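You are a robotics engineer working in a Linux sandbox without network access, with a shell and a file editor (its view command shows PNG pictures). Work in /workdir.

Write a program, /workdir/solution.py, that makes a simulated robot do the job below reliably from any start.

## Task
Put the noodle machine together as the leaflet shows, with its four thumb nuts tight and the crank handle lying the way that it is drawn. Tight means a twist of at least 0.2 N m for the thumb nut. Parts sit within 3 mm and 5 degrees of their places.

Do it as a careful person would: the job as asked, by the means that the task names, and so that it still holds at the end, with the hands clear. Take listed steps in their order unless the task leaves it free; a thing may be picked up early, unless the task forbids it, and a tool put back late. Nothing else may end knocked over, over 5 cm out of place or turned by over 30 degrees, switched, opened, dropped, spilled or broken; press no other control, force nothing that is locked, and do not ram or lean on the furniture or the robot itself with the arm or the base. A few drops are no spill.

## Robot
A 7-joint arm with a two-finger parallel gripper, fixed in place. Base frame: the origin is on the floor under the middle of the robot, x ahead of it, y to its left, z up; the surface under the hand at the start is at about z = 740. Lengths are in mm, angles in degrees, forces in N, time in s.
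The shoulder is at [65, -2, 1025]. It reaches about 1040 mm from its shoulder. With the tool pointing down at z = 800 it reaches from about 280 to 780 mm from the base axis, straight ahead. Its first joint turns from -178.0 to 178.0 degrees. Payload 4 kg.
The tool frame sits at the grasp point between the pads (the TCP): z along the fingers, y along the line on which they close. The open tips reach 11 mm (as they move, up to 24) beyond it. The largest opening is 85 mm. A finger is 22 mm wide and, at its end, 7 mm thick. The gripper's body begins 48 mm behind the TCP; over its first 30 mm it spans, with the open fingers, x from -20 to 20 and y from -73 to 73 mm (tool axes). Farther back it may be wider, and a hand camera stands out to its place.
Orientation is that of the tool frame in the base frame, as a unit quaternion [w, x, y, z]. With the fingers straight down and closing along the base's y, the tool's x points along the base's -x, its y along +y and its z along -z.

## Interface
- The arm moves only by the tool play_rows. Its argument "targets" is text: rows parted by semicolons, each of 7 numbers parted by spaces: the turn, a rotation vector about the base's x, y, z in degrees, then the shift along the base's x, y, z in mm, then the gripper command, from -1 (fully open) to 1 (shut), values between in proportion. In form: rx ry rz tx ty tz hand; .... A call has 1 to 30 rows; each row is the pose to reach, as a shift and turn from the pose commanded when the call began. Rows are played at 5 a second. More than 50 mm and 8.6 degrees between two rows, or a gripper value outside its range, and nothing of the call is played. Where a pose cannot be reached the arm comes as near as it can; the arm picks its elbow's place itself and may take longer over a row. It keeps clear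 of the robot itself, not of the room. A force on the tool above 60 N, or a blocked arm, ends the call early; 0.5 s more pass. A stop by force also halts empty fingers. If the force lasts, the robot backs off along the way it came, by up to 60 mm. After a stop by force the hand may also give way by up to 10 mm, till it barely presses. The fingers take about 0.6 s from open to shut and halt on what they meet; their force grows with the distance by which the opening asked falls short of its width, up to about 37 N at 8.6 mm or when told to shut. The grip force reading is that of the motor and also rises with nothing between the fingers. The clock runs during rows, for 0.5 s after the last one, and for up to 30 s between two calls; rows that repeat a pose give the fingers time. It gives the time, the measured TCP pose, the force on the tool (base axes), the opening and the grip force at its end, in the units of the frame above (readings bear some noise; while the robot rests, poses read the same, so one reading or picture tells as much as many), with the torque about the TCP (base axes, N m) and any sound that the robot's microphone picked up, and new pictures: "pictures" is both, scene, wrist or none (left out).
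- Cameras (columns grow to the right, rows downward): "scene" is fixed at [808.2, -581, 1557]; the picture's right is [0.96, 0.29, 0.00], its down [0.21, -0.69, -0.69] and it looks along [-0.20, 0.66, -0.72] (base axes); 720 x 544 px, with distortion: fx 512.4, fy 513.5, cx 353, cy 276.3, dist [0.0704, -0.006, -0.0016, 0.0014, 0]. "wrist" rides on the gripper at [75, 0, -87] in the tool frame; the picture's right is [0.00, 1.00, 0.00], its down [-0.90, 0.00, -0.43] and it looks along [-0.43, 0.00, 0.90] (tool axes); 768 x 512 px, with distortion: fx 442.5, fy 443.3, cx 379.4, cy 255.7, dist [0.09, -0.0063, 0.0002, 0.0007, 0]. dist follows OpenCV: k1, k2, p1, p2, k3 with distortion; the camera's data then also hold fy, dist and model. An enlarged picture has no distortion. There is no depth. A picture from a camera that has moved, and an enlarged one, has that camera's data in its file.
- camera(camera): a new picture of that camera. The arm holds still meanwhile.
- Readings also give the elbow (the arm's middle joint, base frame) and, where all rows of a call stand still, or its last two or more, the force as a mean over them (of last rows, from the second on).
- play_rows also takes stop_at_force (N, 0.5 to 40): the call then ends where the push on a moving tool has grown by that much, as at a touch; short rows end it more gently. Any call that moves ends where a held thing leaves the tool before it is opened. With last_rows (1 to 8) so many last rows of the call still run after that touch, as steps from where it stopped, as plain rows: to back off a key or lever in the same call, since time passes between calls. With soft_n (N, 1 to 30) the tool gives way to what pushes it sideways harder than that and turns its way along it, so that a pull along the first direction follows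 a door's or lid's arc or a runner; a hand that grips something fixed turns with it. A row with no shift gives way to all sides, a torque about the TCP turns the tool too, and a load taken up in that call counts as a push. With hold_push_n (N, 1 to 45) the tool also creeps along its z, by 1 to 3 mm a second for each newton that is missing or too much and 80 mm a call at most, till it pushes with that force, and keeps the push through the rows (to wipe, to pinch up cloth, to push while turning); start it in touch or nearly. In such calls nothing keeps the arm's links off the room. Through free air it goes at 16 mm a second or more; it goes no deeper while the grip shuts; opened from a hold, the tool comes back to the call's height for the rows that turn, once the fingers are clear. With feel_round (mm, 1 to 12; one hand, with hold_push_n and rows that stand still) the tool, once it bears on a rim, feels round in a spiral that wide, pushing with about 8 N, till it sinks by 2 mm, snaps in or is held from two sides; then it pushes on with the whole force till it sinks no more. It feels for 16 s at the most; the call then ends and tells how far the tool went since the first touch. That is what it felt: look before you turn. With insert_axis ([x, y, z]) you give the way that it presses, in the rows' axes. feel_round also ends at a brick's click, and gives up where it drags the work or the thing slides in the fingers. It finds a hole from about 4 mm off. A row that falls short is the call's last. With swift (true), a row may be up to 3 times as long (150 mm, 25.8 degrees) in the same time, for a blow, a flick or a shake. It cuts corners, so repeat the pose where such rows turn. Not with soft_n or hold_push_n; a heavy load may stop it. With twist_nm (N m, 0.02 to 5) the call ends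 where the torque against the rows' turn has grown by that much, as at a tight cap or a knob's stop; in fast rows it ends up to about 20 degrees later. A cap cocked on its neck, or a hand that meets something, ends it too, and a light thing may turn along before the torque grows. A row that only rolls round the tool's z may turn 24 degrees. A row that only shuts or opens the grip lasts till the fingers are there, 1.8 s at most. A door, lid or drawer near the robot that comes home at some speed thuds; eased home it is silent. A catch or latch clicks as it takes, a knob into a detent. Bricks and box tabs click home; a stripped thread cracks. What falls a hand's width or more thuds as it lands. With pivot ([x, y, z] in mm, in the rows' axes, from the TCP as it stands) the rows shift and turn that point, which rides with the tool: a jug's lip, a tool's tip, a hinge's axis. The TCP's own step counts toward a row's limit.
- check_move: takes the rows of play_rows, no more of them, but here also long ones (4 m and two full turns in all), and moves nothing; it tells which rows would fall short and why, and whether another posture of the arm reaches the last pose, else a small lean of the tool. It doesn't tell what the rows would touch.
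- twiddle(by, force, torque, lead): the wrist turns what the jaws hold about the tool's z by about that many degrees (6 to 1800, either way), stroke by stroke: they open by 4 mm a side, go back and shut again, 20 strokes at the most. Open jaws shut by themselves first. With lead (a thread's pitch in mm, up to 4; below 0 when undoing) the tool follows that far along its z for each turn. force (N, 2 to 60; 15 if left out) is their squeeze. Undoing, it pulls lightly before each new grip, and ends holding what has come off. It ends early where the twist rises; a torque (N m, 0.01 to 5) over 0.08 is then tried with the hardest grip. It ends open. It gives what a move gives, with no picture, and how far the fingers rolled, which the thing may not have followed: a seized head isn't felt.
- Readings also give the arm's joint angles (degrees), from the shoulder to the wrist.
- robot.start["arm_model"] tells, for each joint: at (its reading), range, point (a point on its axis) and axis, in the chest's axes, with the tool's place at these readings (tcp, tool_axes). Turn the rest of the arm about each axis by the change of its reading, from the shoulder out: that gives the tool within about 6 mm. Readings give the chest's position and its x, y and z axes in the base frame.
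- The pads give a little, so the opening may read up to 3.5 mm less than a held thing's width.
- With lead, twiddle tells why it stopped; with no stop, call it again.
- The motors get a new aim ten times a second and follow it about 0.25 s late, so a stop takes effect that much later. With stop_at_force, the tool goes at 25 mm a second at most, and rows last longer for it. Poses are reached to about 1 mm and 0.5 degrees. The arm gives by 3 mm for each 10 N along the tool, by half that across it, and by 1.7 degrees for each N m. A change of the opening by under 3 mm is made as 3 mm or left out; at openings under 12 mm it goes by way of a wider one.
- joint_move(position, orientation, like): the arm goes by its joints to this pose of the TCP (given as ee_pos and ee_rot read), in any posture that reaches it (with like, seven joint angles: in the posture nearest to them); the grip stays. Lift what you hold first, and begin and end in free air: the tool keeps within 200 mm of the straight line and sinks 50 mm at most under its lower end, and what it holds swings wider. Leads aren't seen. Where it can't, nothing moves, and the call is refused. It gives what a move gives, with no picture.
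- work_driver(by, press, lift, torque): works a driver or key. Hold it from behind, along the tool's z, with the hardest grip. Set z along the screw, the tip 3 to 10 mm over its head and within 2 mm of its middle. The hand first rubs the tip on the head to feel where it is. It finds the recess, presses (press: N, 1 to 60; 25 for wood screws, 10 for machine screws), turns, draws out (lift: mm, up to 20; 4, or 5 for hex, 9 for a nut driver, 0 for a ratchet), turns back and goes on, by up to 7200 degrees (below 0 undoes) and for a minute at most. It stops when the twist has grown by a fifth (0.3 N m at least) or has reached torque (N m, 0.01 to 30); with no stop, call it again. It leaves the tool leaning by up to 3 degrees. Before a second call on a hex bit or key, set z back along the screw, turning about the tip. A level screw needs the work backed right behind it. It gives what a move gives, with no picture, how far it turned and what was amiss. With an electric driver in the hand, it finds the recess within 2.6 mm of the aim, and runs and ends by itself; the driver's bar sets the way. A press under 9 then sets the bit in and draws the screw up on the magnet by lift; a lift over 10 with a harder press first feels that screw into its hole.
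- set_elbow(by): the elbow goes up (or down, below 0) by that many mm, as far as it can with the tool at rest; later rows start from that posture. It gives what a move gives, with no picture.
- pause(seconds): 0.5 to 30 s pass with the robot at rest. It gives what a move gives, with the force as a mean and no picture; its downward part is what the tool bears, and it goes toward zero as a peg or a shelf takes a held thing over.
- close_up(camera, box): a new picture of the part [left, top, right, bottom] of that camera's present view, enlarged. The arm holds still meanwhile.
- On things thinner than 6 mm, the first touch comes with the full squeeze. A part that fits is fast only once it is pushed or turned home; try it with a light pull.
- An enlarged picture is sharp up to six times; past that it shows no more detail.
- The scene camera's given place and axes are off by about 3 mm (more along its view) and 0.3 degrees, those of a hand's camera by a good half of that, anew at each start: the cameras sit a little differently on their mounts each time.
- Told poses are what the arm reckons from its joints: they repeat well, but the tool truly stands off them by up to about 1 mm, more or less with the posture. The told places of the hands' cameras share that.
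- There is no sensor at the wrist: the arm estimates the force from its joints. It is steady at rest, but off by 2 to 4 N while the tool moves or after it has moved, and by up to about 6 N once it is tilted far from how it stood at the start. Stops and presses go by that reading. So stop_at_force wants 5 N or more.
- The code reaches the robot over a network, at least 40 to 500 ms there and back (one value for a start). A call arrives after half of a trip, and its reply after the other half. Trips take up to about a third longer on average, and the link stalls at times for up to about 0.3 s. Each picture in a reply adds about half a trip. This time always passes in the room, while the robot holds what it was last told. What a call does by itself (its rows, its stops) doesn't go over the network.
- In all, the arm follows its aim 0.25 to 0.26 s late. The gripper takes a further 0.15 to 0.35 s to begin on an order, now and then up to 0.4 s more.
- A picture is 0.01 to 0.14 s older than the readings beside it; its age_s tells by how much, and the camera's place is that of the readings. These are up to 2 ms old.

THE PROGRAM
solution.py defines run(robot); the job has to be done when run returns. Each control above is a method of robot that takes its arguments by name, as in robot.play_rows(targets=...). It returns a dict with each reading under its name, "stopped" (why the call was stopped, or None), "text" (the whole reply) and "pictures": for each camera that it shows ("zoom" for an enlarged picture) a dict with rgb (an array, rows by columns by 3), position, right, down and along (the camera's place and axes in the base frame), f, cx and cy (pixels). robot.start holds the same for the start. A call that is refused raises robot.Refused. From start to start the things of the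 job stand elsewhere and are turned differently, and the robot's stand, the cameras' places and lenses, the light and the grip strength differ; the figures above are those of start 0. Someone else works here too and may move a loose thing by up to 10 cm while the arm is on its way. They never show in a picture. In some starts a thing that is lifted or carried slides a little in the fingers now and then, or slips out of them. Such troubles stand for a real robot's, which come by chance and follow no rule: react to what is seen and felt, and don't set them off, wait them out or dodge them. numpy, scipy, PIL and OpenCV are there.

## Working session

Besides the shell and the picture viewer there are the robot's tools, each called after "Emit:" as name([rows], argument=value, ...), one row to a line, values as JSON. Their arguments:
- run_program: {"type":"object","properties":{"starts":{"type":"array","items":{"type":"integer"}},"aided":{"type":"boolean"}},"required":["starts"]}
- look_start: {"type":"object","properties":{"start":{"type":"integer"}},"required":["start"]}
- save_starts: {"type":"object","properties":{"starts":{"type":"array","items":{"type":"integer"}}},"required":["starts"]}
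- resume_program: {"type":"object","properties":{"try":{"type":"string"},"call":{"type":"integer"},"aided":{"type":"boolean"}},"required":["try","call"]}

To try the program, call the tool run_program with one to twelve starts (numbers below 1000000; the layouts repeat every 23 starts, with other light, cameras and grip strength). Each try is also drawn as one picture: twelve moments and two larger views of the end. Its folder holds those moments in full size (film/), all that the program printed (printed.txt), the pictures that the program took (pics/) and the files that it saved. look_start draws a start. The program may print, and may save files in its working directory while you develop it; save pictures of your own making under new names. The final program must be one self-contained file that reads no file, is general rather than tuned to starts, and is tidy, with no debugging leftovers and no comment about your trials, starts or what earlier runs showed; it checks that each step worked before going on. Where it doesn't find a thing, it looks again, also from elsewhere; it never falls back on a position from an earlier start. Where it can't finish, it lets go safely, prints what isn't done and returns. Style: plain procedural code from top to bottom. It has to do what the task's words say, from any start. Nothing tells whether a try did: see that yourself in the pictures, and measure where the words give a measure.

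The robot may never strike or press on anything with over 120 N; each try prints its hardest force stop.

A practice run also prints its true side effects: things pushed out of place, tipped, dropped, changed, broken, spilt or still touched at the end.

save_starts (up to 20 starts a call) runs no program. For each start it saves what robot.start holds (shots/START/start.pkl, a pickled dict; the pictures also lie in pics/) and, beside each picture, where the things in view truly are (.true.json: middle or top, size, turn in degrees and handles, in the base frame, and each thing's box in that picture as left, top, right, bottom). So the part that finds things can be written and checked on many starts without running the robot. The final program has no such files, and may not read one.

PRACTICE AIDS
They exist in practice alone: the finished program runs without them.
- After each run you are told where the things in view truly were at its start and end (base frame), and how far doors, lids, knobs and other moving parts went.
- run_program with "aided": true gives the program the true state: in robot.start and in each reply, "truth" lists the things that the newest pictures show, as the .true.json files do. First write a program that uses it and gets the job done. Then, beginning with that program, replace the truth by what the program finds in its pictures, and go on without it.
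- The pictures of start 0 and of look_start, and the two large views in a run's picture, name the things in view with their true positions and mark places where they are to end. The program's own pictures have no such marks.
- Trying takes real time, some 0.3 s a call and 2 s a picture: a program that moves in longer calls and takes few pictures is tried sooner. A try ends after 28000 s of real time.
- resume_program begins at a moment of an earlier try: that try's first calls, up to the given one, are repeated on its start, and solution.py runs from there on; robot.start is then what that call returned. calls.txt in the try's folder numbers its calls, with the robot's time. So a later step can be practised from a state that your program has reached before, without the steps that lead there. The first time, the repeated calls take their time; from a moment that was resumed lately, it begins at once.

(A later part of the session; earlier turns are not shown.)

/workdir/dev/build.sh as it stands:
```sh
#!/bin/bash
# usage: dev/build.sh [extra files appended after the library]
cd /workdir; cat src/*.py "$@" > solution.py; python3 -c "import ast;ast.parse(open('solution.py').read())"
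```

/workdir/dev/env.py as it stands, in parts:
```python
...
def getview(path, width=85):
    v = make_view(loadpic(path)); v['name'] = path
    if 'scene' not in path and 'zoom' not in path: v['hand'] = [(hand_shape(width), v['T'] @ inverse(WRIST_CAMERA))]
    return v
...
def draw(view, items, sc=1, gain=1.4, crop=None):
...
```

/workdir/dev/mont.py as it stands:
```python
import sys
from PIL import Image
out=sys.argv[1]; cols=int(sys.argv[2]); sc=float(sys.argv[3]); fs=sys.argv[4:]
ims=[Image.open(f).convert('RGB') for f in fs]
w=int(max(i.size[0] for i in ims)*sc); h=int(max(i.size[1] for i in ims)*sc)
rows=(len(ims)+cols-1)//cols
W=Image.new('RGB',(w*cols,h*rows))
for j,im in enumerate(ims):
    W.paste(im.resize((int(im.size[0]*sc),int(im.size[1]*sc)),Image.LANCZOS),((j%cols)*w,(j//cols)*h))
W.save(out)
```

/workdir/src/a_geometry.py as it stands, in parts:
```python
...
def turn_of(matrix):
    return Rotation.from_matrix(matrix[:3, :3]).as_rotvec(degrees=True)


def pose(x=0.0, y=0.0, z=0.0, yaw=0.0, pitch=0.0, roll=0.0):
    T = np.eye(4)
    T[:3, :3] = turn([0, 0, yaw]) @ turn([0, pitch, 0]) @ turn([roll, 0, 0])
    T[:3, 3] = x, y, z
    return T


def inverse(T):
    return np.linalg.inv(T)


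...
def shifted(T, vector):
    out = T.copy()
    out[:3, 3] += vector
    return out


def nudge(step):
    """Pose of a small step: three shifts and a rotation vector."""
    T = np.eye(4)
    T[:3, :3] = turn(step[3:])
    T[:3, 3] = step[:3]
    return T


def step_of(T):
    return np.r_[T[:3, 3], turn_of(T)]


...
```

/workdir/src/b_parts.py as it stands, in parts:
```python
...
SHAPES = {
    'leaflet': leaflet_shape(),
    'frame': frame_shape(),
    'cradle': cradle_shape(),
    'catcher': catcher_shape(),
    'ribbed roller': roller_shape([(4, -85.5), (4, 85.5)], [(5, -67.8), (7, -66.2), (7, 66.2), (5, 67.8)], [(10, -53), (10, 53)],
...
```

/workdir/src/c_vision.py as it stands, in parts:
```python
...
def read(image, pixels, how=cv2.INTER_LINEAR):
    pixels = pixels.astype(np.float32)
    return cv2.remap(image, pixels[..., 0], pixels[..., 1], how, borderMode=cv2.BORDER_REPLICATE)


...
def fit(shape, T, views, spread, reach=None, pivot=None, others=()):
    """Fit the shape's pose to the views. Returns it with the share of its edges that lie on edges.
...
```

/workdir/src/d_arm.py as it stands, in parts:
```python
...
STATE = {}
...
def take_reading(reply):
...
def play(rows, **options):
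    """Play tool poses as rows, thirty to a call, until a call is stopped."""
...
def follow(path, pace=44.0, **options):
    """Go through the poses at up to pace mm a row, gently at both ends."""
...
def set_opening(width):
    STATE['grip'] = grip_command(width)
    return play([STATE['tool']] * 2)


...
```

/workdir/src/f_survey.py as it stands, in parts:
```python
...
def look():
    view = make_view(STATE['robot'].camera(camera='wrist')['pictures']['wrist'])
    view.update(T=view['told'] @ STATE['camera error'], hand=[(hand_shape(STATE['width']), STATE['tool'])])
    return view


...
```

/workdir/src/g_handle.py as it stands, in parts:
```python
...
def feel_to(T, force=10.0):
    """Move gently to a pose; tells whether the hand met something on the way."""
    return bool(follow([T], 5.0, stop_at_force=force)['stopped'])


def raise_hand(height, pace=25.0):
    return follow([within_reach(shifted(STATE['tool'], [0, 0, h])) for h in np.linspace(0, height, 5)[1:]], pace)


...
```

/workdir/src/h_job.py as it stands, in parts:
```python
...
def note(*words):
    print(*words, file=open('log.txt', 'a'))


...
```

View /workdir/runs/013_start0/film.png

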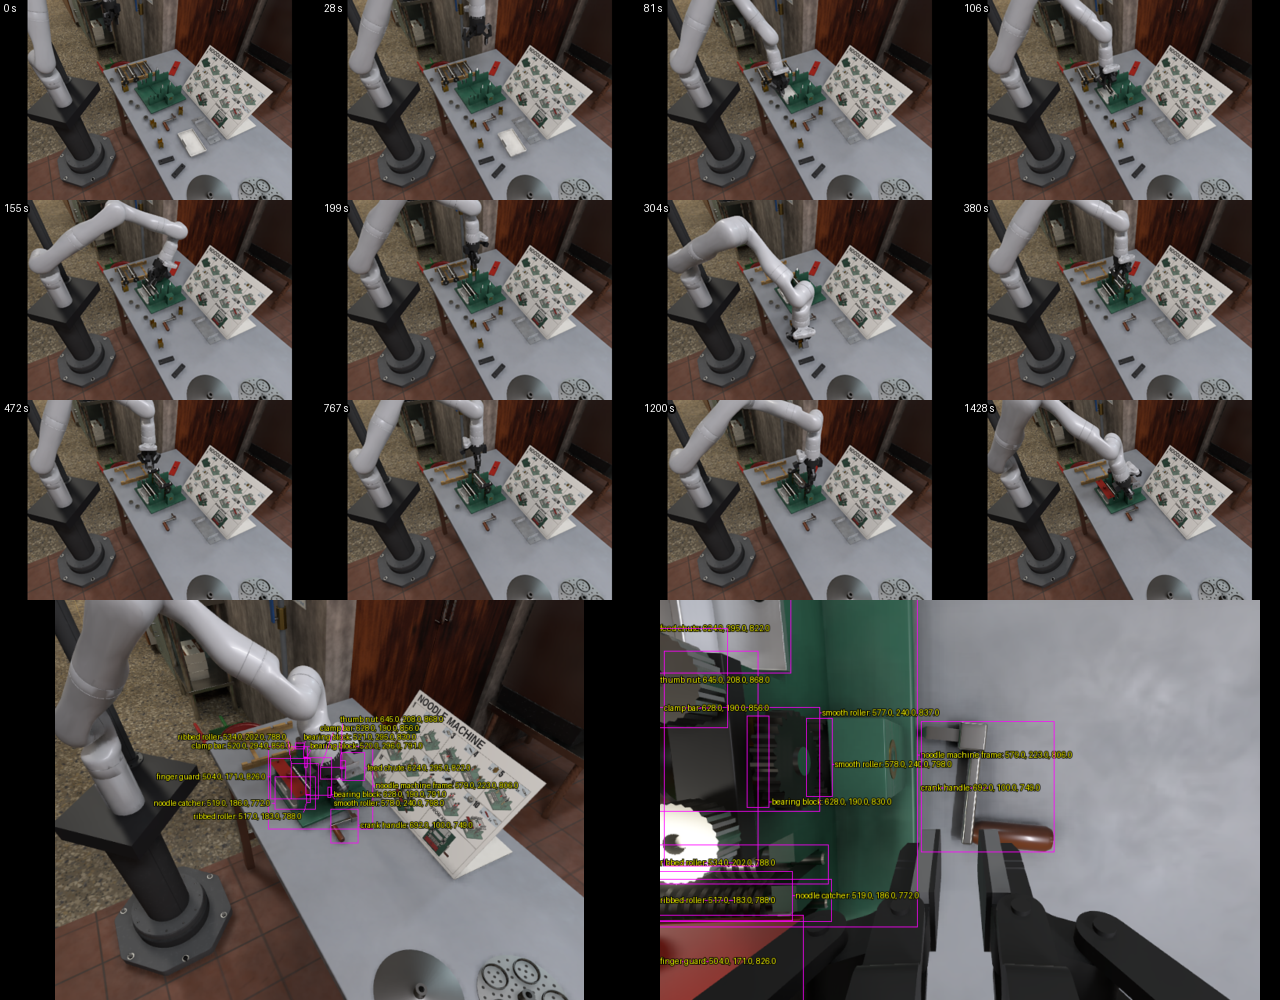

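```bash
cd /workdir && python3 dev/mont.py /tmp/m.png 2 1 runs/013_start0/pics/{476,486,494,501}_wrist.png; cat runs/013_start0/calls.txt | tail -22
```

```text
431 1406.2 s play_rows
432 1407.1 s play_rows
433 1408.0 s play_rows
434 1409.5 s play_rows
435 1411.0 s play_rows
436 1412.9 s play_rows
437 1413.1 s camera
438 1414.3 s play_rows
439 1415.3 s play_rows
440 1416.2 s play_rows
441 1416.4 s camera
442 1417.5 s play_rows
443 1418.4 s play_rows
444 1419.5 s play_rows
445 1419.7 s camera
446 1420.9 s play_rows
447 1421.8 s play_rows
448 1422.8 s play_rows
449 1424.6 s play_rows
450 1425.9 s play_rows
451 1427.7 s play_rows
452 1427.9 s camera
```

View /tmp/m.png

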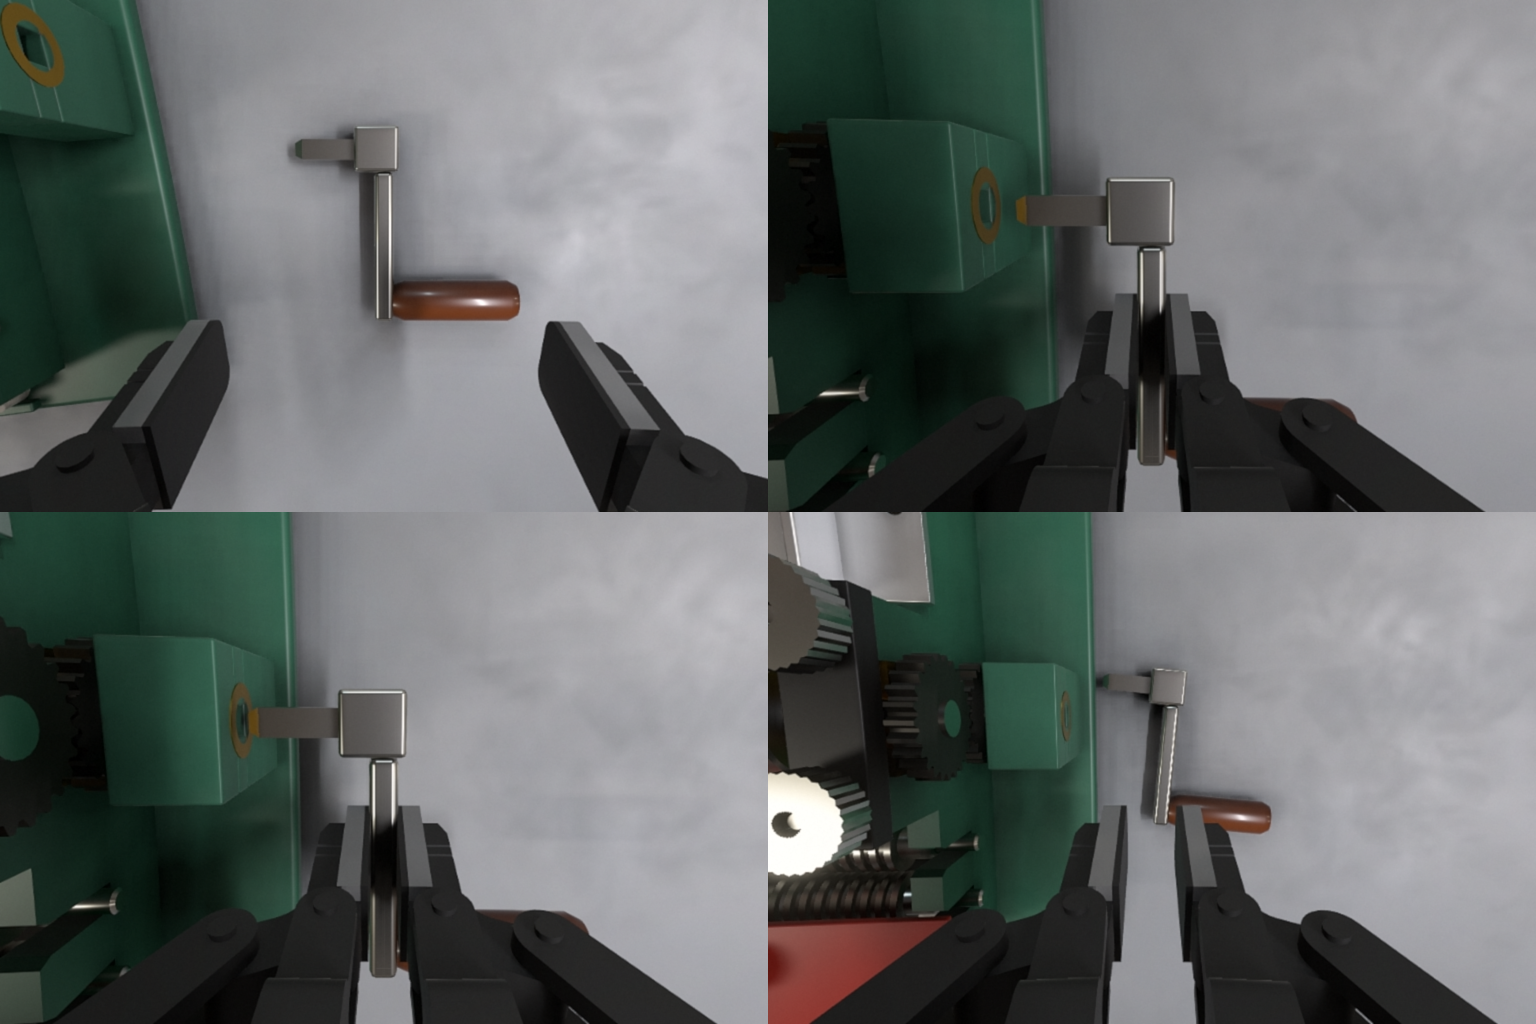

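```bash
cd /workdir && cat dev/bundle.py | head -90; python3 - <<'E'
import json,glob
for t in json.load(open(glob.glob('/workdir/shots/0/pics/*scene*.true.json')[0]))['things']:
    print({k:v for k,v in t.items() if k not in('box',)})
E
```

```text
# parametric bundle fit of dimensions (development only)
exec(open('/workdir/dev/tools.py').read()); exec(open('/workdir/src/a_geometry.py').read()); exec(open('/workdir/src/c_vision.py').read())
CAM = np.eye(4); CAM[:3,:3] = Rotation.from_matrix(np.array([[0,1,0],[-0.9031,0,-0.4294],[-0.4294,0,0.9031]]).T).as_matrix(); CAM[:3,3]=[75,0,-87]
HAND0 = hull_shape(mirrored([box(-13,13,41,53,-32,13), box(-20,20,38,75,-70,-22)],1))
def getview(path, he=None):
    v = make_view(loadpic(path))
    if he is not None: v['T'] = v['told'] @ nudge(he)
    if 'scene' not in path: v['hand'] = [(HAND0, v['T'] @ inverse(CAM))]
    v['name']=path
    return v
def draw(view, items, sc=1, gain=1.4, crop=None):
    im = np.clip(255*(view['rgb']/255)**(1/gain),0,255).astype(np.uint8)
    im = cv2.resize(im,None,fx=sc,fy=sc,interpolation=cv2.INTER_CUBIC); allp=[]
    for shape,T in items:
        idx = visible_edges(shape,T,view,[it for it in items if it[1] is not T])
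        if not len(idx): continue
        pr = edge_profiles(shape,T,view,idx,3); off,m = nearest_edges(pr,1.0); allp.append(pr['pixels'])
        for p,mm in zip(pr['pixels'],m):
            q=((p+0.5)*sc-0.5)*16
            cv2.circle(im,(int(q[0]),int(q[1])),12,(0,255,255) if mm>0.25 else (255,0,0),-1,cv2.LINE_AA,4)
    if crop and allp:
        a=np.vstack(allp); lo=np.maximum(0,(a.min(0)-crop)*sc).astype(int); hi=((a.max(0)+crop)*sc).astype(int)
        im=im[lo[1]:hi[1],lo[0]:hi[0]]
    return im
def bundle(builder, par, T, views, he, free_he=False, spacing=2.0, widths=(4,3,2.5,2,1.5,1.2,1,1), fixed=(), pose_sig=(5,5,0.01,0.001,0.001,3), vs=(0.4,0.05), psig=3.0, fsig=1e-6):
    par=dict(par); names=[n for n in par if n not in fixed]; p0=np.array([par[n] for n in names],float)
    nv=len(views); dv=np.zeros((nv,6)); he=np.array(he,float); n=len(names); st=np.zeros(6); T0=T.copy(); he0=he.copy(); fs=0.0
    for v in views: v.setdefault('lens0',v['lens'])
    for width in widths:
        solids,marks=builder(par); shape=make_shape(solids,marks,spacing)
        src=shape['source']; ia,ib=src[:,0].astype(int),src[:,1].astype(int)
        dP=[]
        for nme in names:
            q=dict(par); q[nme]+=0.02; s2,m2=builder(q); c=np.vstack(list(s2)+list(m2))
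            dP.append((c[ia]+src[:,2:3]*(c[ib]-c[ia])-shape['points'])/0.02)
        N=n+12+6*nv+1
        sig=np.r_[np.full(n,psig),pose_sig,([2,2,2,.25,.25,.25] if free_he else [1e-4]*6),np.tile([vs[0]]*3+[vs[1]]*3,nv),fsig]
        cur=np.r_[np.array([par[k] for k in names])-p0,st,he-he0,dv.ravel(),fs]
        H=np.diag(1/sig**2); b=-cur/sig**2; sc=[]
        for k,v in enumerate(views):
            v['T']=v['told']@nudge(he)@nudge(dv[k])
            L=v['lens0']; v['lens']=(L[0]*(1+fs),L[1]*(1+fs),L[2],L[3])
            idx=visible_edges(shape,T,v)
            if len(idx)<5: sc.append(0); continue
            zoom=max(1,(v['lens'][0]/443)**0.5)
            pr=edge_profiles(shape,T,v,idx,int(2.5*width*zoom)+1); off,m=nearest_edges(pr,width*zoom)
            J=np.zeros((len(idx),N))
            for j in range(n):
                J[:,j]=((project(v,pr['points']+0.02*dP[j][idx]@T[:3,:3].T)-pr['pixels'])*pr['normal']).sum(1)/0.02
            J[:,n:n+6]=sensitivity(v,pr,T); Jc=-sensitivity(v,pr,v['T'])
            J[:,n+6:n+12]=Jc; J[:,n+12+6*k:n+18+6*k]=Jc
            J[:,-1]=((pr['pixels']-L[2:])*pr['normal']).sum(1)
            w=m*pr['weight']; H+=J.T@(J*w[:,None]); b+=J.T@(off*w); sc.append(w.sum()/pr['weight'].sum())
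        d=np.linalg.solve(H,b)
        for j,k in enumerate(names): par[k]+=d[j]
        st+=d[n:n+6]; T=T0@nudge(st); he+=d[n+6:n+12]; dv+=d[n+12:-1].reshape(nv,6); fs+=d[-1]
    sd=np.sqrt(np.diag(np.linalg.inv(H)))
    print(', '.join(f'{k}={par[k]:.2f}' + ('' if sd[j]<0.3 else f'(+-{sd[j]:.1f})') for j,k in enumerate(names)))
    print('pose',T[:3,3],round(heading(T),2),'he',he,'focal %',round(100*fs,2),'scores',np.array(sc),'dv max',abs(dv).max(0))
    for k,v in enumerate(views): v['T']=v['told']@nudge(he)@nudge(dv[k])
    solids,marks=builder(par)
    return par,T,he,make_shape(solids,marks,spacing)
{'name': 'noodle machine frame', 'centre': [579.0, 223.0, 806.0], 'size': [235.0, 238.0, 133.0], 'yaw': -44.0, 'tilt': 0, 'foot_top_z': [740.0, 873.0]}
{'name': 'bearing block', 'centre': [364.0, 197.0, 759.0], 'size': [22.0, 34.0, 39.0], 'yaw': -43.0, 'tilt': 0, 'foot_top_z': [740.0, 779.0]}
{'name': 'bearing block', 'centre': [614.0, -15.0, 759.0], 'size': [22.0, 34.0, 39.0], 'yaw': -134.0, 'tilt': 0, 'foot_top_z': [740.0, 779.0]}
{'name': 'bearing block', 'centre': [733.0, 114.0, 759.0], 'size': [22.0, 34.0, 39.0], 'yaw': 13.0, 'tilt': 0, 'foot_top_z': [740.0, 779.0]}
{'name': 'bearing block', 'centre': [683.0, -116.0, 759.0], 'size': [22.0, 34.0, 39.0], 'yaw': -151.0, 'tilt': 0, 'foot_top_z': [740.0, 779.0]}
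{'name': 'smooth roller', 'centre': [290.0, 309.0, 764.0], 'size': [38.0, 38.0, 188.0], 'yaw': 43.0, 'tilt': 90, 'foot_top_z': [745.0, 783.0]}
{'name': 'ribbed roller', 'centre': [388.0, 401.0, 762.0], 'size': [24.0, 24.0, 172.0], 'yaw': -138.0, 'tilt': 90, 'foot_top_z': [750.0, 774.0]}
{'name': 'clamp bar', 'centre': [731.0, -183.0, 745.0], 'size': [20.0, 72.0, 10.0], 'yaw': -54.0, 'tilt': 0, 'foot_top_z': [740.0, 750.0]}
{'name': 'smooth roller', 'centre': [342.0, 356.0, 764.0], 'size': [38.0, 38.0, 188.0], 'yaw': 43.0, 'tilt': 90, 'foot_top_z': [745.0, 783.0]}
{'name': 'ribbed roller', 'centre': [429.0, 439.0, 762.0], 'size': [24.0, 24.0, 172.0], 'yaw': -138.0, 'tilt': 90, 'foot_top_z': [750.0, 774.0]}
{'name': 'clamp bar', 'centre': [794.0, -214.0, 745.0], 'size': [20.0, 72.0, 10.0], 'yaw': -28.0, 'tilt': 0, 'foot_top_z': [740.0, 750.0]}
{'name': 'noodle catcher', 'centre': [824.0, -57.0, 758.0], 'size': [134.0, 86.0, 36.0], 'yaw': -51.0, 'tilt': 0, 'foot_top_z': [740.0, 776.0]}
{'name': 'finger guard', 'centre': [607.0, 511.0, 752.0], 'size': [168.0, 42.0, 24.0], 'yaw': 87.0, 'tilt': 0, 'foot_top_z': [740.0, 764.0]}
{'name': 'feed chute', 'centre': [881.0, 42.0, 752.0], 'size': [168.0, 64.0, 24.0], 'yaw': -48.0, 'tilt': 0, 'foot_top_z': [740.0, 764.0]}
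{'name': 'crank handle', 'centre': [694.0, 32.0, 749.0], 'size': [94.0, 83.0, 18.0], 'yaw': -50.0, 'tilt': 0, 'foot_top_z': [740.0, 758.0]}
{'name': 'thumb nut', 'centre': [240.0, 258.0, 747.0], 'size': [26.0, 26.0, 15.0], 'yaw': -57.0, 'tilt': 0, 'foot_top_z': [740.0, 755.0]}
```

```bash
cd /workdir && cat > /tmp/c1.py <<'E'
exec(open('/workdir/dev/env.py').read())
CE=nudge([-0.6,0.7,-0.3,-0.06,-0.08,-0.17])
F=pose(573.9,242.8,740,-44.2)
ims=[]
for n,w in (('476',85),('494',8)):
    v=getview(f'runs/013_start0/pics/{n}_wrist.png',w); v['T']=v['told']@CE
    T0=pose(705,70,740,-50) if w==85 else F@pose(128+29,0,49)
    T,s=fit(SHAPES['crank handle'],T0,[v],[5,5,5,3,3,3],[4,4,0,0,0,2])
    Ff,sf=fit(SHAPES['frame'],F,[v],[2,2,1,.001,.001,1],[3,3,0,0,0,1],others=[(SHAPES['crank handle'],T)])
    print(n,np.round(step_of(inverse(T0)@T),2),s,np.round(step_of(inverse(F)@Ff),2),sf, np.round(step_of(inverse(Ff)@T),2))
    im=draw(v,[(SHAPES['crank handle'],T),(SHAPES['frame'],Ff)],3)
    ims.append(im[330:1080,780:1680] if w==85 else im[300:1050,450:1350])
cv2.imwrite('/tmp/m.png',np.hstack(ims)[...,::-1])
E
python3 /tmp/c1.py
```

```text
476 [ 0.11 -0.16 -1.18  1.6  -0.84 -0.07] 0.541240238422751 [ 0.02 -0.09 -0.32 -0.    0.    0.02] 0.4675943263331446 [214.52 -32.64  -0.86   1.55  -0.92  -5.89]
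494 [ 0.39 -0.32 -1.77 -0.3  -2.17  0.29] 0.6194009344121172 [-0.13 -0.44 -0.79 -0.    0.    0.15] 0.44402211437433675 [157.52  -0.3   48.02  -0.3   -2.17   0.14]
```

View /tmp/m.png

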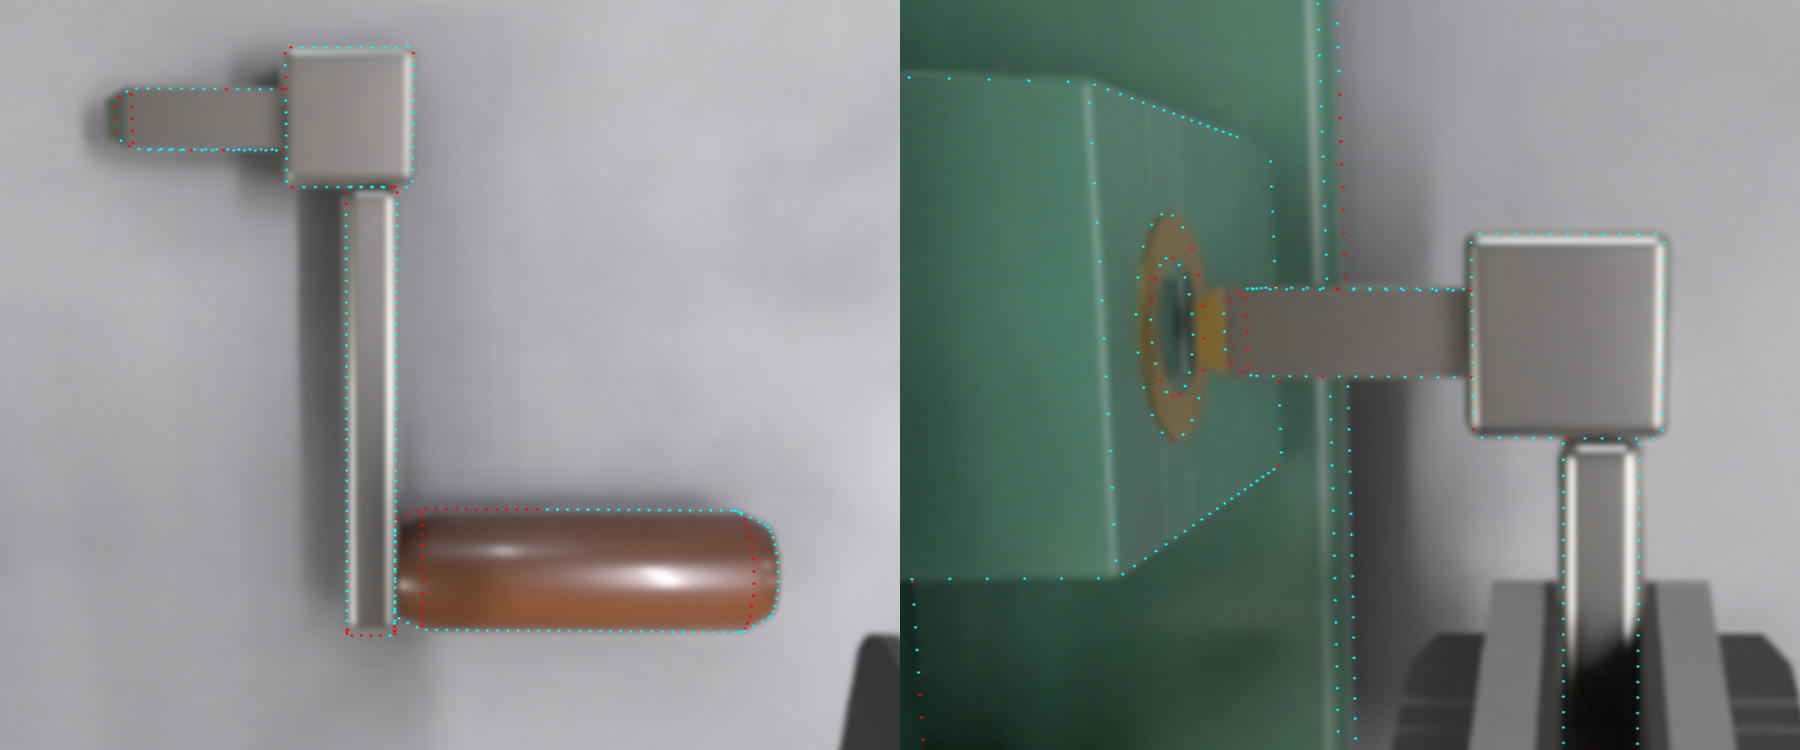

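```bash
cd /workdir && cat > /tmp/res2.py <<'E'


def run(robot):
    STATE.update({'robot': robot, 'grip': 1.0, 'held': None, 'camera error': nudge([-0.6,0.7,-0.3,-0.06,-0.08,-0.17]),
                  'shoulder': np.array([60.1, 0, 1025.1])})
    take_reading(robot.start)
    F = pose(573.9,242.8,740,-44.2)
    T0 = STATE['tool']
    def rel(tag):
        r = STATE['reply']
        note(tag, np.round(F[:3,:3].T @ (STATE['tool'][:3,3]-T0[:3,3]),1), np.round(turn_of(inverse(F)@STATE['tool']@inverse(T0)@F),1), np.round(F[:3,:3].T@r['force'],1), r['grip_width'], r['time'], r['text'].split('chest axes')[1][60:])
    rel('start')
    follow([shifted(T0, [0,0,1.0])])
    feel_to(shifted(STATE['tool'], -8*F[:3,0]), 7); rel('touch')
    look()
    play([STATE['tool']]*5, hold_push_n=10, feel_round=4, insert_axis=list(-F[:3,0])); rel('feel')
    look()
    play([STATE['tool']]*3); rel('rest')
    feel_to(shifted(STATE['tool'], -30*F[:3,0]), 10); rel('push')
    look()
    feel_to(shifted(STATE['tool'], -5*F[:3,0]), 15); rel('push2')
    look()
    set_opening(14); rel('open')
    look()
    raise_hand(60); look()
E
dev/build.sh /tmp/res2.py
```

```text
(no output)
```

Emit:
resume_program(try="013_start0", call=448)

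```text
start 0: the program ran to its end; ended at 1443 s after 14 calls; force stops 0; side effects: none; picture: runs/014_start0/film.png
truly, at the start (base frame, mm): noodle machine frame middle [579.0, 223.0, 806.0], turned -44.0 degrees; bearing block middle [364.0, 197.0, 759.0], turned -43.0 degrees; bearing block middle [614.0, -15.0, 759.0], turned -134.0 degrees; bearing block middle [733.0, 114.0, 759.0], turned 13.0 degrees; bearing block middle [683.0, -116.0, 759.0], turned -151.0 degrees; smooth roller middle [290.0, 309.0, 764.0], turned 43.0 degrees; ribbed roller middle [388.0, 401.0, 762.0], turned -138.0 degrees; clamp bar middle [731.0, -183.0, 745.0], turned -54.0 degrees; smooth roller middle [342.0, 356.0, 764.0], turned 43.0 degrees; ribbed roller middle [429.0, 439.0, 762.0], turned -138.0 degrees; clamp bar middle [794.0, -214.0, 745.0], turned -28.0 degrees; noodle catcher middle [824.0, -57.0, 758.0], turned -51.0 degrees; finger guard middle [607.0, 511.0, 752.0], turned 87.0 degrees; feed chute middle [881.0, 42.0, 752.0], turned -48.0 degrees; crank handle middle [694.0, 32.0, 749.0], turned -50.0 degrees; thumb nut middle [240.0, 258.0, 747.0], turned -57.0 degrees
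truly, at the end (base frame, mm): noodle machine frame middle [579.0, 223.0, 806.0], turned -44.0 degrees; bearing block middle [628.0, 190.0, 830.0], turned -44.0 degrees; smooth roller middle [578.0, 240.0, 798.0], turned 47.0 degrees; ribbed roller middle [517.0, 183.0, 788.0], turned -134.0 degrees; clamp bar middle [520.0, 294.0, 856.0], turned -45.0 degrees; smooth roller middle [577.0, 240.0, 837.0], turned 47.0 degrees; ribbed roller middle [534.0, 202.0, 788.0], turned 46.0 degrees; clamp bar middle [628.0, 190.0, 856.0], turned -45.0 degrees; noodle catcher middle [519.0, 186.0, 772.0], turned -45.0 degrees; finger guard middle [504.0, 171.0, 826.0], turned -44.0 degrees; feed chute middle [624.0, 295.0, 822.0], turned -44.0 degrees; crank handle middle [660.0, 114.0, 795.0], turned -44.0 degrees; thumb nut middle [645.0, 208.0, 868.0], turned -114.0 degrees; thumb nut middle [611.0, 173.0, 868.0], turned 68.0 degrees; leaflet middle [914.0, 229.0, 873.0], turned -47.0 degrees; roller cradle middle [355.0, 372.0, 753.0], turned -48.0 degrees
```

```bash
cd /workdir && cat runs/014_start0/log.txt | cut -c1-400; python3 dev/mont.py /tmp/m.png 3 0.8 runs/014_start0/pics/*_wrist.png; ls runs/014_start0/pics/
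```

```text
start [0. 0. 0.] [ 0. -0.  0.] [-2.2  0.8 -3. ] 7.9 1422.8 
touch [-3.6 -1.   1.8] [ 0.1 -0.3 -0.6] [ 3.2  1.2 -3.6] 7.9 1425.2 , 1.0]]
feel [-27.4  -0.7  -4. ] [ 0.6  0.5 -0.1] [-0.5  1.4 -0.9] 7.9 1433.2 d in row 5: it sank and bears again, or is held from two sides; the commanded pose is now the measured one
rest [-27.3  -0.8  -4. ] [ 0.6  0.5 -0.1] [-0.6  1.  -0.9] 7.9 1434.8 
push [-27.4  -0.7  -4.2] [ 1.1  0.2 -0.4] [-0.1  0.7 -1.8] 7.9 1436.3 
stopped in row 4: the force on the tool changed by as much as was asked; the commanded pose now lies on the row's line, as far along as the tool got
push2 [-27.8  -0.8  -3.6] [ 0.6  0.1 -0.6] [ 6.4  1.5 -3.7] 7.9 1438.2 , 1.0]]
open [-27.7  -0.7  -3.6] [ 0.6  0.1 -0.7] [-2.  -0.3 -1. ] 14.4 1440.2 
502_wrist.json
502_wrist.png
504_wrist.json
504_wrist.png
507_wrist.json
507_wrist.png
509_wrist.json
509_wrist.png
511_wrist.json
511_wrist.png
513_wrist.json
513_wrist.png
```

View /tmp/m.png

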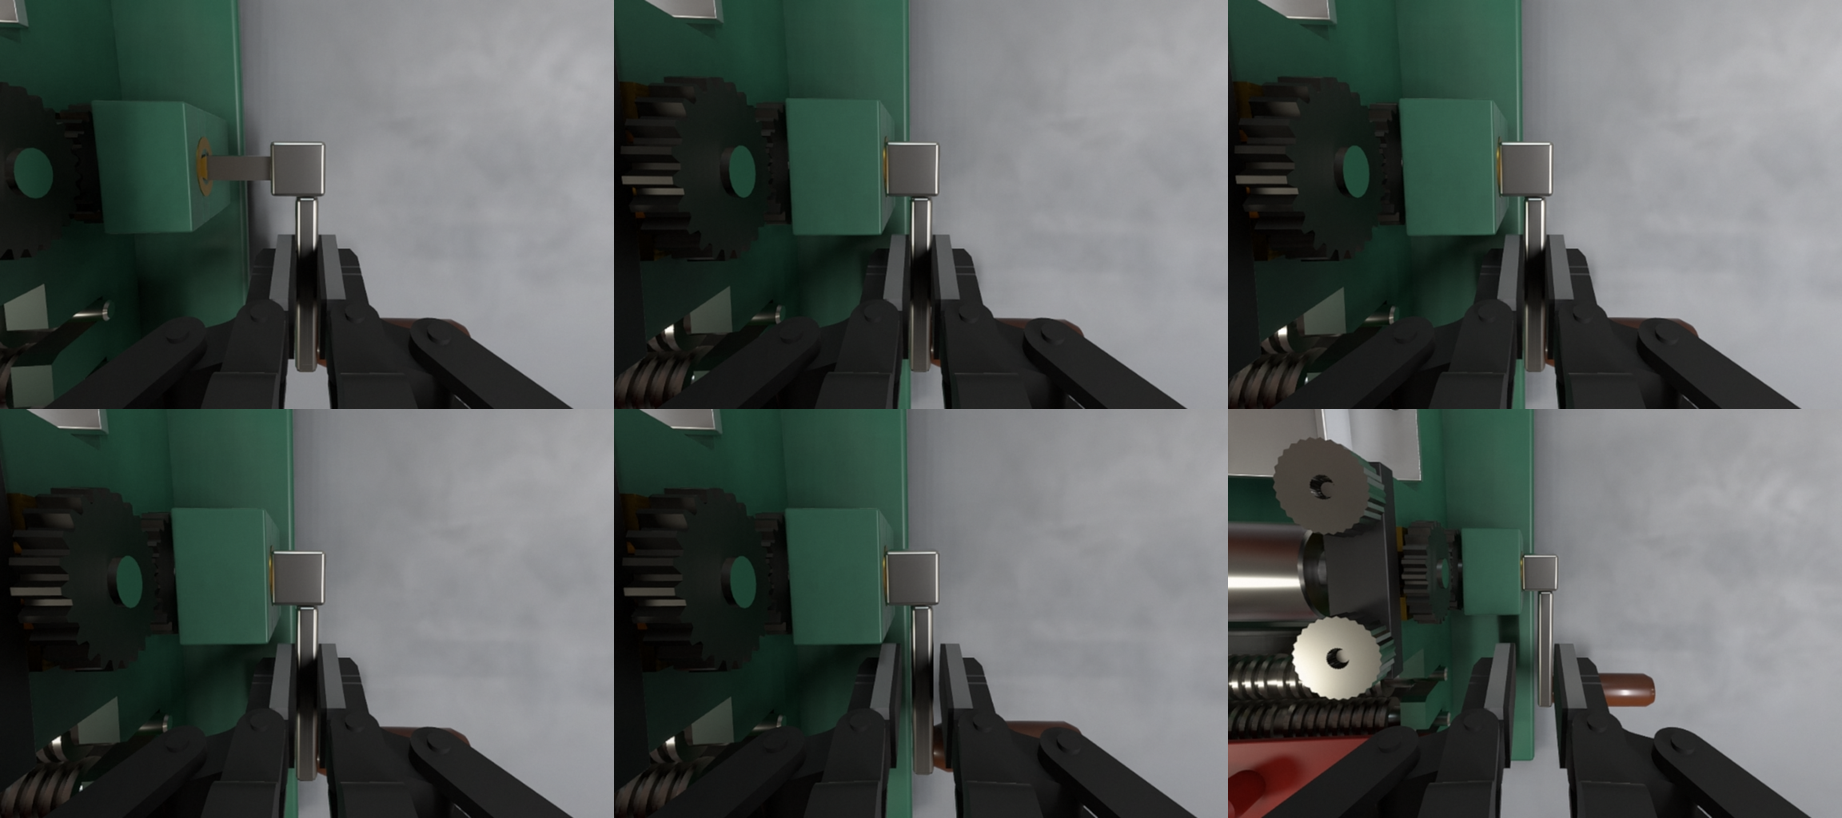

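```bash
cd /workdir
python3 - <<'E'
import json,glob,collections
c=collections.Counter()
for s in range(23):
    for f in glob.glob(f'/workdir/shots/{s}/pics/*.true.json'):
        for t in json.load(open(f))['things']: c[t['name'],t['tilt'],tuple(t['size']),tuple(t['foot_top_z'])]+=1
for k,v in sorted(c.items()): print(k,v)
E
sed -n 1,60p runs/012_start0/log.txt | cut -c1-200; grep -E "check|placed|STEP|load" runs/012_start0/log.txt | cut -c1-130 | head -70
```

```text
('bearing block', 0, (22.0, 34.0, 39.0), (740.0, 779.0)) 184
('clamp bar', 0, (20.0, 72.0, 10.0), (740.0, 750.0)) 92
('crank handle', 0, (94.0, 83.0, 18.0), (740.0, 758.0)) 46
('feed chute', 0, (168.0, 64.0, 24.0), (740.0, 764.0)) 46
('finger guard', 0, (168.0, 42.0, 24.0), (740.0, 764.0)) 46
('noodle catcher', 0, (134.0, 86.0, 36.0), (740.0, 776.0)) 46
('noodle machine frame', 0, (235.0, 238.0, 133.0), (740.0, 873.0)) 46
('ribbed roller', 90, (24.0, 24.0, 172.0), (750.0, 774.0)) 92
('smooth roller', 90, (38.0, 38.0, 188.0), (745.0, 783.0)) 92
('thumb nut', 0, (26.0, 26.0, 15.0), (740.0, 755.0)) 46
travel rise 0 None [0.5 0.4] [ 64.  -3.   6. 109.   0.  51.  -0.]
travel rise 0 None [0.7 0.4] [ 44.  -0.  22. 106.  -0.  52.   1.]
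travel rise 0 None [0.3 0.1] [ 25.  10.  44.  98. -11.  53.  10.]
travel rise 0 None [0.9 0.2] [ 11.  35.  36.  68. -30.  53.  18.]
travel rise 0 None [0.5 0.3] [ 38.  33.  31.  66. -23.  57.  14.]
travel rise 0 None [0.7 0.4] [ 64.  30.  24.  72. -19.  50.  13.]
frame [575.4 241.7 738.7] -44.4 0.46
leaflet [847. 161. 741.] -47 [0.86 0.13 0.23 0.21 0.18 0.27]
travel rise 0 None [0.9 0.4] [32. 36.  9. 55. -6. 90. 99.]
travel rise 0 None [0.9 0.3] [ 33.  46.  29.  38. -20.  99.   8.]
travel rise 0 None [1.  0.3] [ 41.  40.  51.  57. -30.  94. -77.]
  elbow [0.6 0.3] [ 25.  35.  13.  56.  -7.  89. -90.]
calibration 7 [-0.59  0.93 -0.47 -0.02 -0.08 -0.18 -1.72 -0.3   1.15  0.1  -0.02  0.21] [-0.4 -0.5  0.5 -2.3  0.1 -0.8  0.1 -1.   0.3 -2.  -0.8  0.  -2.3  1.1
 -3.1  1.3  1.4  1.3  0.7  0.7  2.2  1.7  1.1 -0.1  0.1  0.5 -0.8 -0.2
 -0.7  0.2  0.4 -0.1 -0.1  0.9 -0.5  0.   0.2 -0.5 -0.3 -1.1 -2.1 -0.4
 -0.5  0.8 -0.4 -0.2 -0.6 -1.2 -0.3  0.3 -0.1]
cradle [356.7 373.5 740.4] -48.3 0.51
smooth roller [(array([  0. , -92.6,  23.6]), np.float64(0.41)), (array([  0.2, -92.5,  23.7]), np.float64(0.29))]
smooth roller [(array([ -0.1, -23.3,  23.5]), np.float64(0.38)), (array([ -0.1, -23.4,  23.6]), np.float64(0.27))]
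ribbed roller [(array([-0.2, 41. , 21.7]), np.float64(0.22)), (array([-0.2, 41. , 21.7]), np.float64(0.22))]
ribbed roller [(array([-0.1, 96.8, 21.8]), np.float64(0.22)), (array([-0.1, 96.8, 21.8]), np.float64(0.22))]
catcher [(824, -58, -51, 0.51), (876, 64, 133, 0.26), (893, 46, 132, 0.25), (901, 38, 132, 0.24)]
finger guard [(607, 511, 87, 0.67), (606, 494, 87, 0.42), (611, 585, 87, 0.35), (513, 693, 45, 0.19)]
feed chute [(880, 43, 132, 0.5), (902, 19, 132, 0.36), (857, 68, 132, 0.25)]
crank handle [(705, 70, -50, 0.44)]
clamp bar [(731, -183, 126, 0.64), (794, -214, 152, 0.59)]
bearing block [(364, 197, 137, 0.54), (733, 114, 14, 0.53), (683, -116, 29, 0.51), (614, -15, 46, 0.48), (219, 367, 38, 0.2), (930, -279, 44, 0.17), (992, -414, 39, 0.14), (218, 550, 36, 0.12), (211, 
thumb nut [(561, 19, 0, 0.5), (439, 105, 0, 0.46), (488, 84, 0, 0.45), (240, 258, 0, 0.41), (938, -288, 0, 0.34), (1010, -395, 0, 0.23), (215, 558, 0, 0.19)]
STEP catcher (0, -79.5, 14) cost 0.3 lean 16 drop 0 opening 24 t=38
travel rise 0 None [0.6 0.3] [  5.  60.  14.  48.   1.  63. -50.]
  sight catcher [-1.1 -0.1 -0.5  0.   0.   0.1] 0.75
  down False [-0.3 -0.4 -0.1 -0.1  0.2 -0.2]
  closed 4.9 34.0 [ 1.   0.1 -0.   0.1 -0.   0. ] [-0.1, 1.3, -0.8]
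  lifted 4.9 [-1.4, 2.4, -2.2] [-0.52, -0.18, -0.33] None
travel rise 150 None [0.5 0.7] [ 40.  36.  14. 109.  13.  32. -84.]
  load [-0.8  0.7 -0.2  0.  -0.1 -0. ] 0.62
  frame [-0.11  0.14  0.27 -0.    0.   -0.24] 0.63
  load [ 0.2 -0.3  0.  -0.   0.1  0.1] 0.62
  frame [ 0.11  0.08  0.03 -0.   -0.   -0.13] 0.57
  placed False [ 0.2  0.  -1.4] [-0.9, 2.1, -1.6] 
  frame [-0.37 -0.24 -0.62  0.   -0.    0.46] 0.48
  check [-0.5  0.1 -0.4  0.3 -0.3 -0.6] 0.63
STEP ribbed roller (0, -83, 48) cost 0.0 lean 0 drop 0 opening 44 t=85
travel rise 50 None [1.1 0.2] [ 53.  40.   4.  88.  -3.  52. -96.]
  cradle [-0.4  0.2  0.3 -0.1 -0.   0. ] 0.59 free fit [-0.4  0.4 -0.   0.  -0.   0.2] 0.27
  sight ribbed roller [ 0.1  0.  -0.   0.  -0.   0. ] 0.26
  down False [-0.4  0.9  0.2 -0.1  0.3 -0.1]
  closed 24.5 36.8 [-0.  -0.3  0.3  0.  -0.  -0. ] [-1.2, 3.8, -1.0]
  lifted 24.5 [-0.6, 2.8, -6.4] [-0.37, -0.13, -0.07] None
travel rise 80 None [0.7 0.3] [ 25.  37.   5.  94.  -4.  49. -62.]
  load [-0.5 -0.3  0.4 -0.  -0.1 -0.3] 0.51
  frame [ 0.14  0.22  0.4  -0.   -0.   -0.17] 0.53
  load [-0.2  0.4 -0.3 -0.  -0.1  0. ] 0.52
  frame [-0.26 -0.19 -0.11 -0.   -0.   -0.01] 0.55
  placed False [0.7 0.2 0.3] [-3.7, 1.1, 0.9] 
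  frame [ 0.31 -0.25  0.26 -0.   -0.    0.03] 0.52
  check [ 0.9 -0.1 -0.1  0.1 -0.   0. ] 0.32
STEP ribbed roller (0, -57, 48) cost 4.3 lean 0 drop 10 opening 44 t=116
travel rise 80 None [0.6 0.4] [ 34.  50. -33.  73.  28.  64.  62.]
  cradle [ 0.4  0.7  0.2 -0.  -0.1 -0. ] 0.62 free fit [-0.7 -1.  -0.1  0.  -0.1  0.1] 0.42
STEP catcher (0, -79.5, 14) cost 0.3 lean 16 drop 0 opening 24 t=38
  load [-0.8  0.7 -0.2  0.  -0.1 -0. ] 0.62
  load [ 0.2 -0.3  0.  -0.   0.1  0.1] 0.62
  placed False [ 0.2  0.  -1.4] [-0.9, 2.1, -1.6] 
  check [-0.5  0.1 -0.4  0.3 -0.3 -0.6] 0.63
STEP ribbed roller (0, -83, 48) cost 0.0 lean 0 drop 0 opening 44 t=85
  load [-0.5 -0.3  0.4 -0.  -0.1 -0.3] 0.51
  load [-0.2  0.4 -0.3 -0.  -0.1  0. ] 0.52
  placed False [0.7 0.2 0.3] [-3.7, 1.1, 0.9] 
  check [ 0.9 -0.1 -0.1  0.1 -0.   0. ] 0.32
STEP ribbed roller (0, -57, 48) cost 4.3 lean 0 drop 10 opening 44 t=116
  load [-0.1  0.3  0.   0.   0.8 -0.1] 0.45
  load [ 0.2 -0.5  0.8 -0.1 -0.1 -0.1] 0.45
  placed False [-0.3  0.2  9.7] [-1.1, 1.6, -4.8] 
  check [ 0.2 -0.1  0.5 -0.1 -0.4 -0.1] 0.34
STEP bearing block (-75, 0, 32) cost 1.2 lean 0 drop 0 opening 41 t=167
  load [-0.4  0.2 -1.4  1.1 -0.2 -0.1] 0.52
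  load [ 0.2  0.2 -0.3  0.3 -0.   0. ] 0.53
  placed False [-0.9  0.4 -0.3] [-0.1, 2.0, 2.3] 
  check [ 0.5 -0.6  0.6  0.4  0.1 -0.5] 0.54
STEP bearing block (75, 0, 32) cost 6.2 lean 0 drop 15 opening 41 t=207
  load [-0.1  0.5 -0.2 -0.3  0.1 -0.1] 0.5
  load [ 0.  -0.2 -0.2 -0.2  0.1 -0.1] 0.51
  placed False [ 0.5 -0.4 15.1] [-1.1, 2.9, -0.8] 
  check [-0.1 -0.8  1.   0.4 -0.1 -0.2] 0.51
STEP smooth roller (0, 0, 58) cost 0.0 lean 0 drop 0 opening 57 t=258
  load [ 0.1  0.3  0.3  0.   0.6 -0. ] 0.6
  load [-0.2  0.1 -0.1 -0.  -0.   0. ] 0.62
  placed False [0.4 1.  0.4] [-1.4, 1.7, -2.2] 
  check [ 0.9  0.7  1.1 -0.3 -1.  -0. ] 0.5
STEP bearing block (-75, 0, 71) cost 0.0 lean 0 drop 0 opening 41 t=290
  load [-0.2  0.8 -0.4 -0.   0.6  0.2] 0.58
  load [-0.1 -0.4  0.6 -0.   0.1 -0.1] 0.57
  placed False [ 0.2 -0.1 -0.6] [-0.8, 2.7, -1.8] 
  check [-0.2 -0.3  0.3  0.4 -0.  -0.3] 0.59
STEP bearing block (75, 0, 71) cost 0.0 lean 0 drop 0 opening 41 t=323
  load [-0.1 -0.  -1.7  0.5  0.8  0.1] 0.62
  load [-0.2  0.3  0.5  0.1 -0.4  0. ] 0.62
  placed False [ 0.8  0.1 -0.1] [-0.1, 2.3, 1.9] 
  check [-0.6 -0.5  0.5  0.1 -0.4  0. ] 0.6
STEP smooth roller (0, 0, 97) cost 0.0 lean 0 drop 0 opening 57 t=356
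  load [ 0.1  0.4 -0.6  0.1  0.3  0.1] 0.6
  load [-0.2 -0.5 -0.5 -0.   0.4 -0. ] 0.62
  placed False [-0.2  0.6  1.2] [-1.6, 0.7, -0.4] 
  check [ 0.2  0.1  0.2 -0.3 -0.4 -0.1] 0.59
STEP clamp bar (-75, 0, 111) cost 0.4 lean 8 drop 0 opening 85 t=388
  load [ 0.7  0.2 -0.5 -0.1 -1.3 -0.1] 0.74
  load [-0.4  0.   0.2  0.3  0.3 -0.1] 0.71
  placed False [-0.1 -0.3 -0.6] [-3.1, 2.5, 1.2] 
  check [-0.4  0.5  0.1  0.1 -1.2 -0.5] 0.74
STEP clamp bar (75, 0, 111) cost 0.6 lean 16 drop 0 opening 85 t=420
  load [-0.8  0.7  1.5 -0.2  3.2  0.1] 0.62
  load [-0.2 -0.6 -0.   0.2 -0.1  0. ] 0.63
  placed False [-0.2 -0.2 -0.8] [-2.5, 0.5, 1.1] 
  check [ 0.1  0.3 -0.  -0.5 -1.1 -0.4] 0.63
STEP thumb nut (-75, -24.5, 121) cost 0.0 lean 0 drop 0 opening 45 t=452
  load [-1.3  0.4  1.1 -0.2  0.7 -0. ] 0.41
  load [-0.1 -0.1  0.3 -0.1 -0.1 -0. ] 0.45
  placed True [1.1 0.1 9.5] [-2.4, 1.7, 0.8] ]
  check [-0.7  0.1 -2.  -0.2 -0.4 -0.1] 0.47
STEP thumb nut (-75, 24.5, 121) cost 0.0 lean 0 drop 0 opening 45 t=678
  load [-1.6  0.5  1.2 -0.1  0.1  0. ] 0.54
  load [-0.4 -0.1  0.3 -0.1  0.1  0. ] 0.52
  placed True [-1.6  1.1  3.3] [-0.7, 6.4, 2.2] ]
  check [-0.4  0.8 -1.9 -0.4  0.2 -0. ] 0.58
STEP thumb nut (75, -24.5, 121) cost 0.0 lean 0 drop 0 opening 45 t=894
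  load [-1.8  0.3  1.   0.   0.5  0. ] 0.44
  load [-0.  -0.2  0.4  0.1 -0.1  0. ] 0.45
  placed False [-1.5  0.9  3.7] [-3.0, 4.3, 8.1] 
  check [-0.5  0.9 -1.7  0.  -0.1  0. ] 0.55
```

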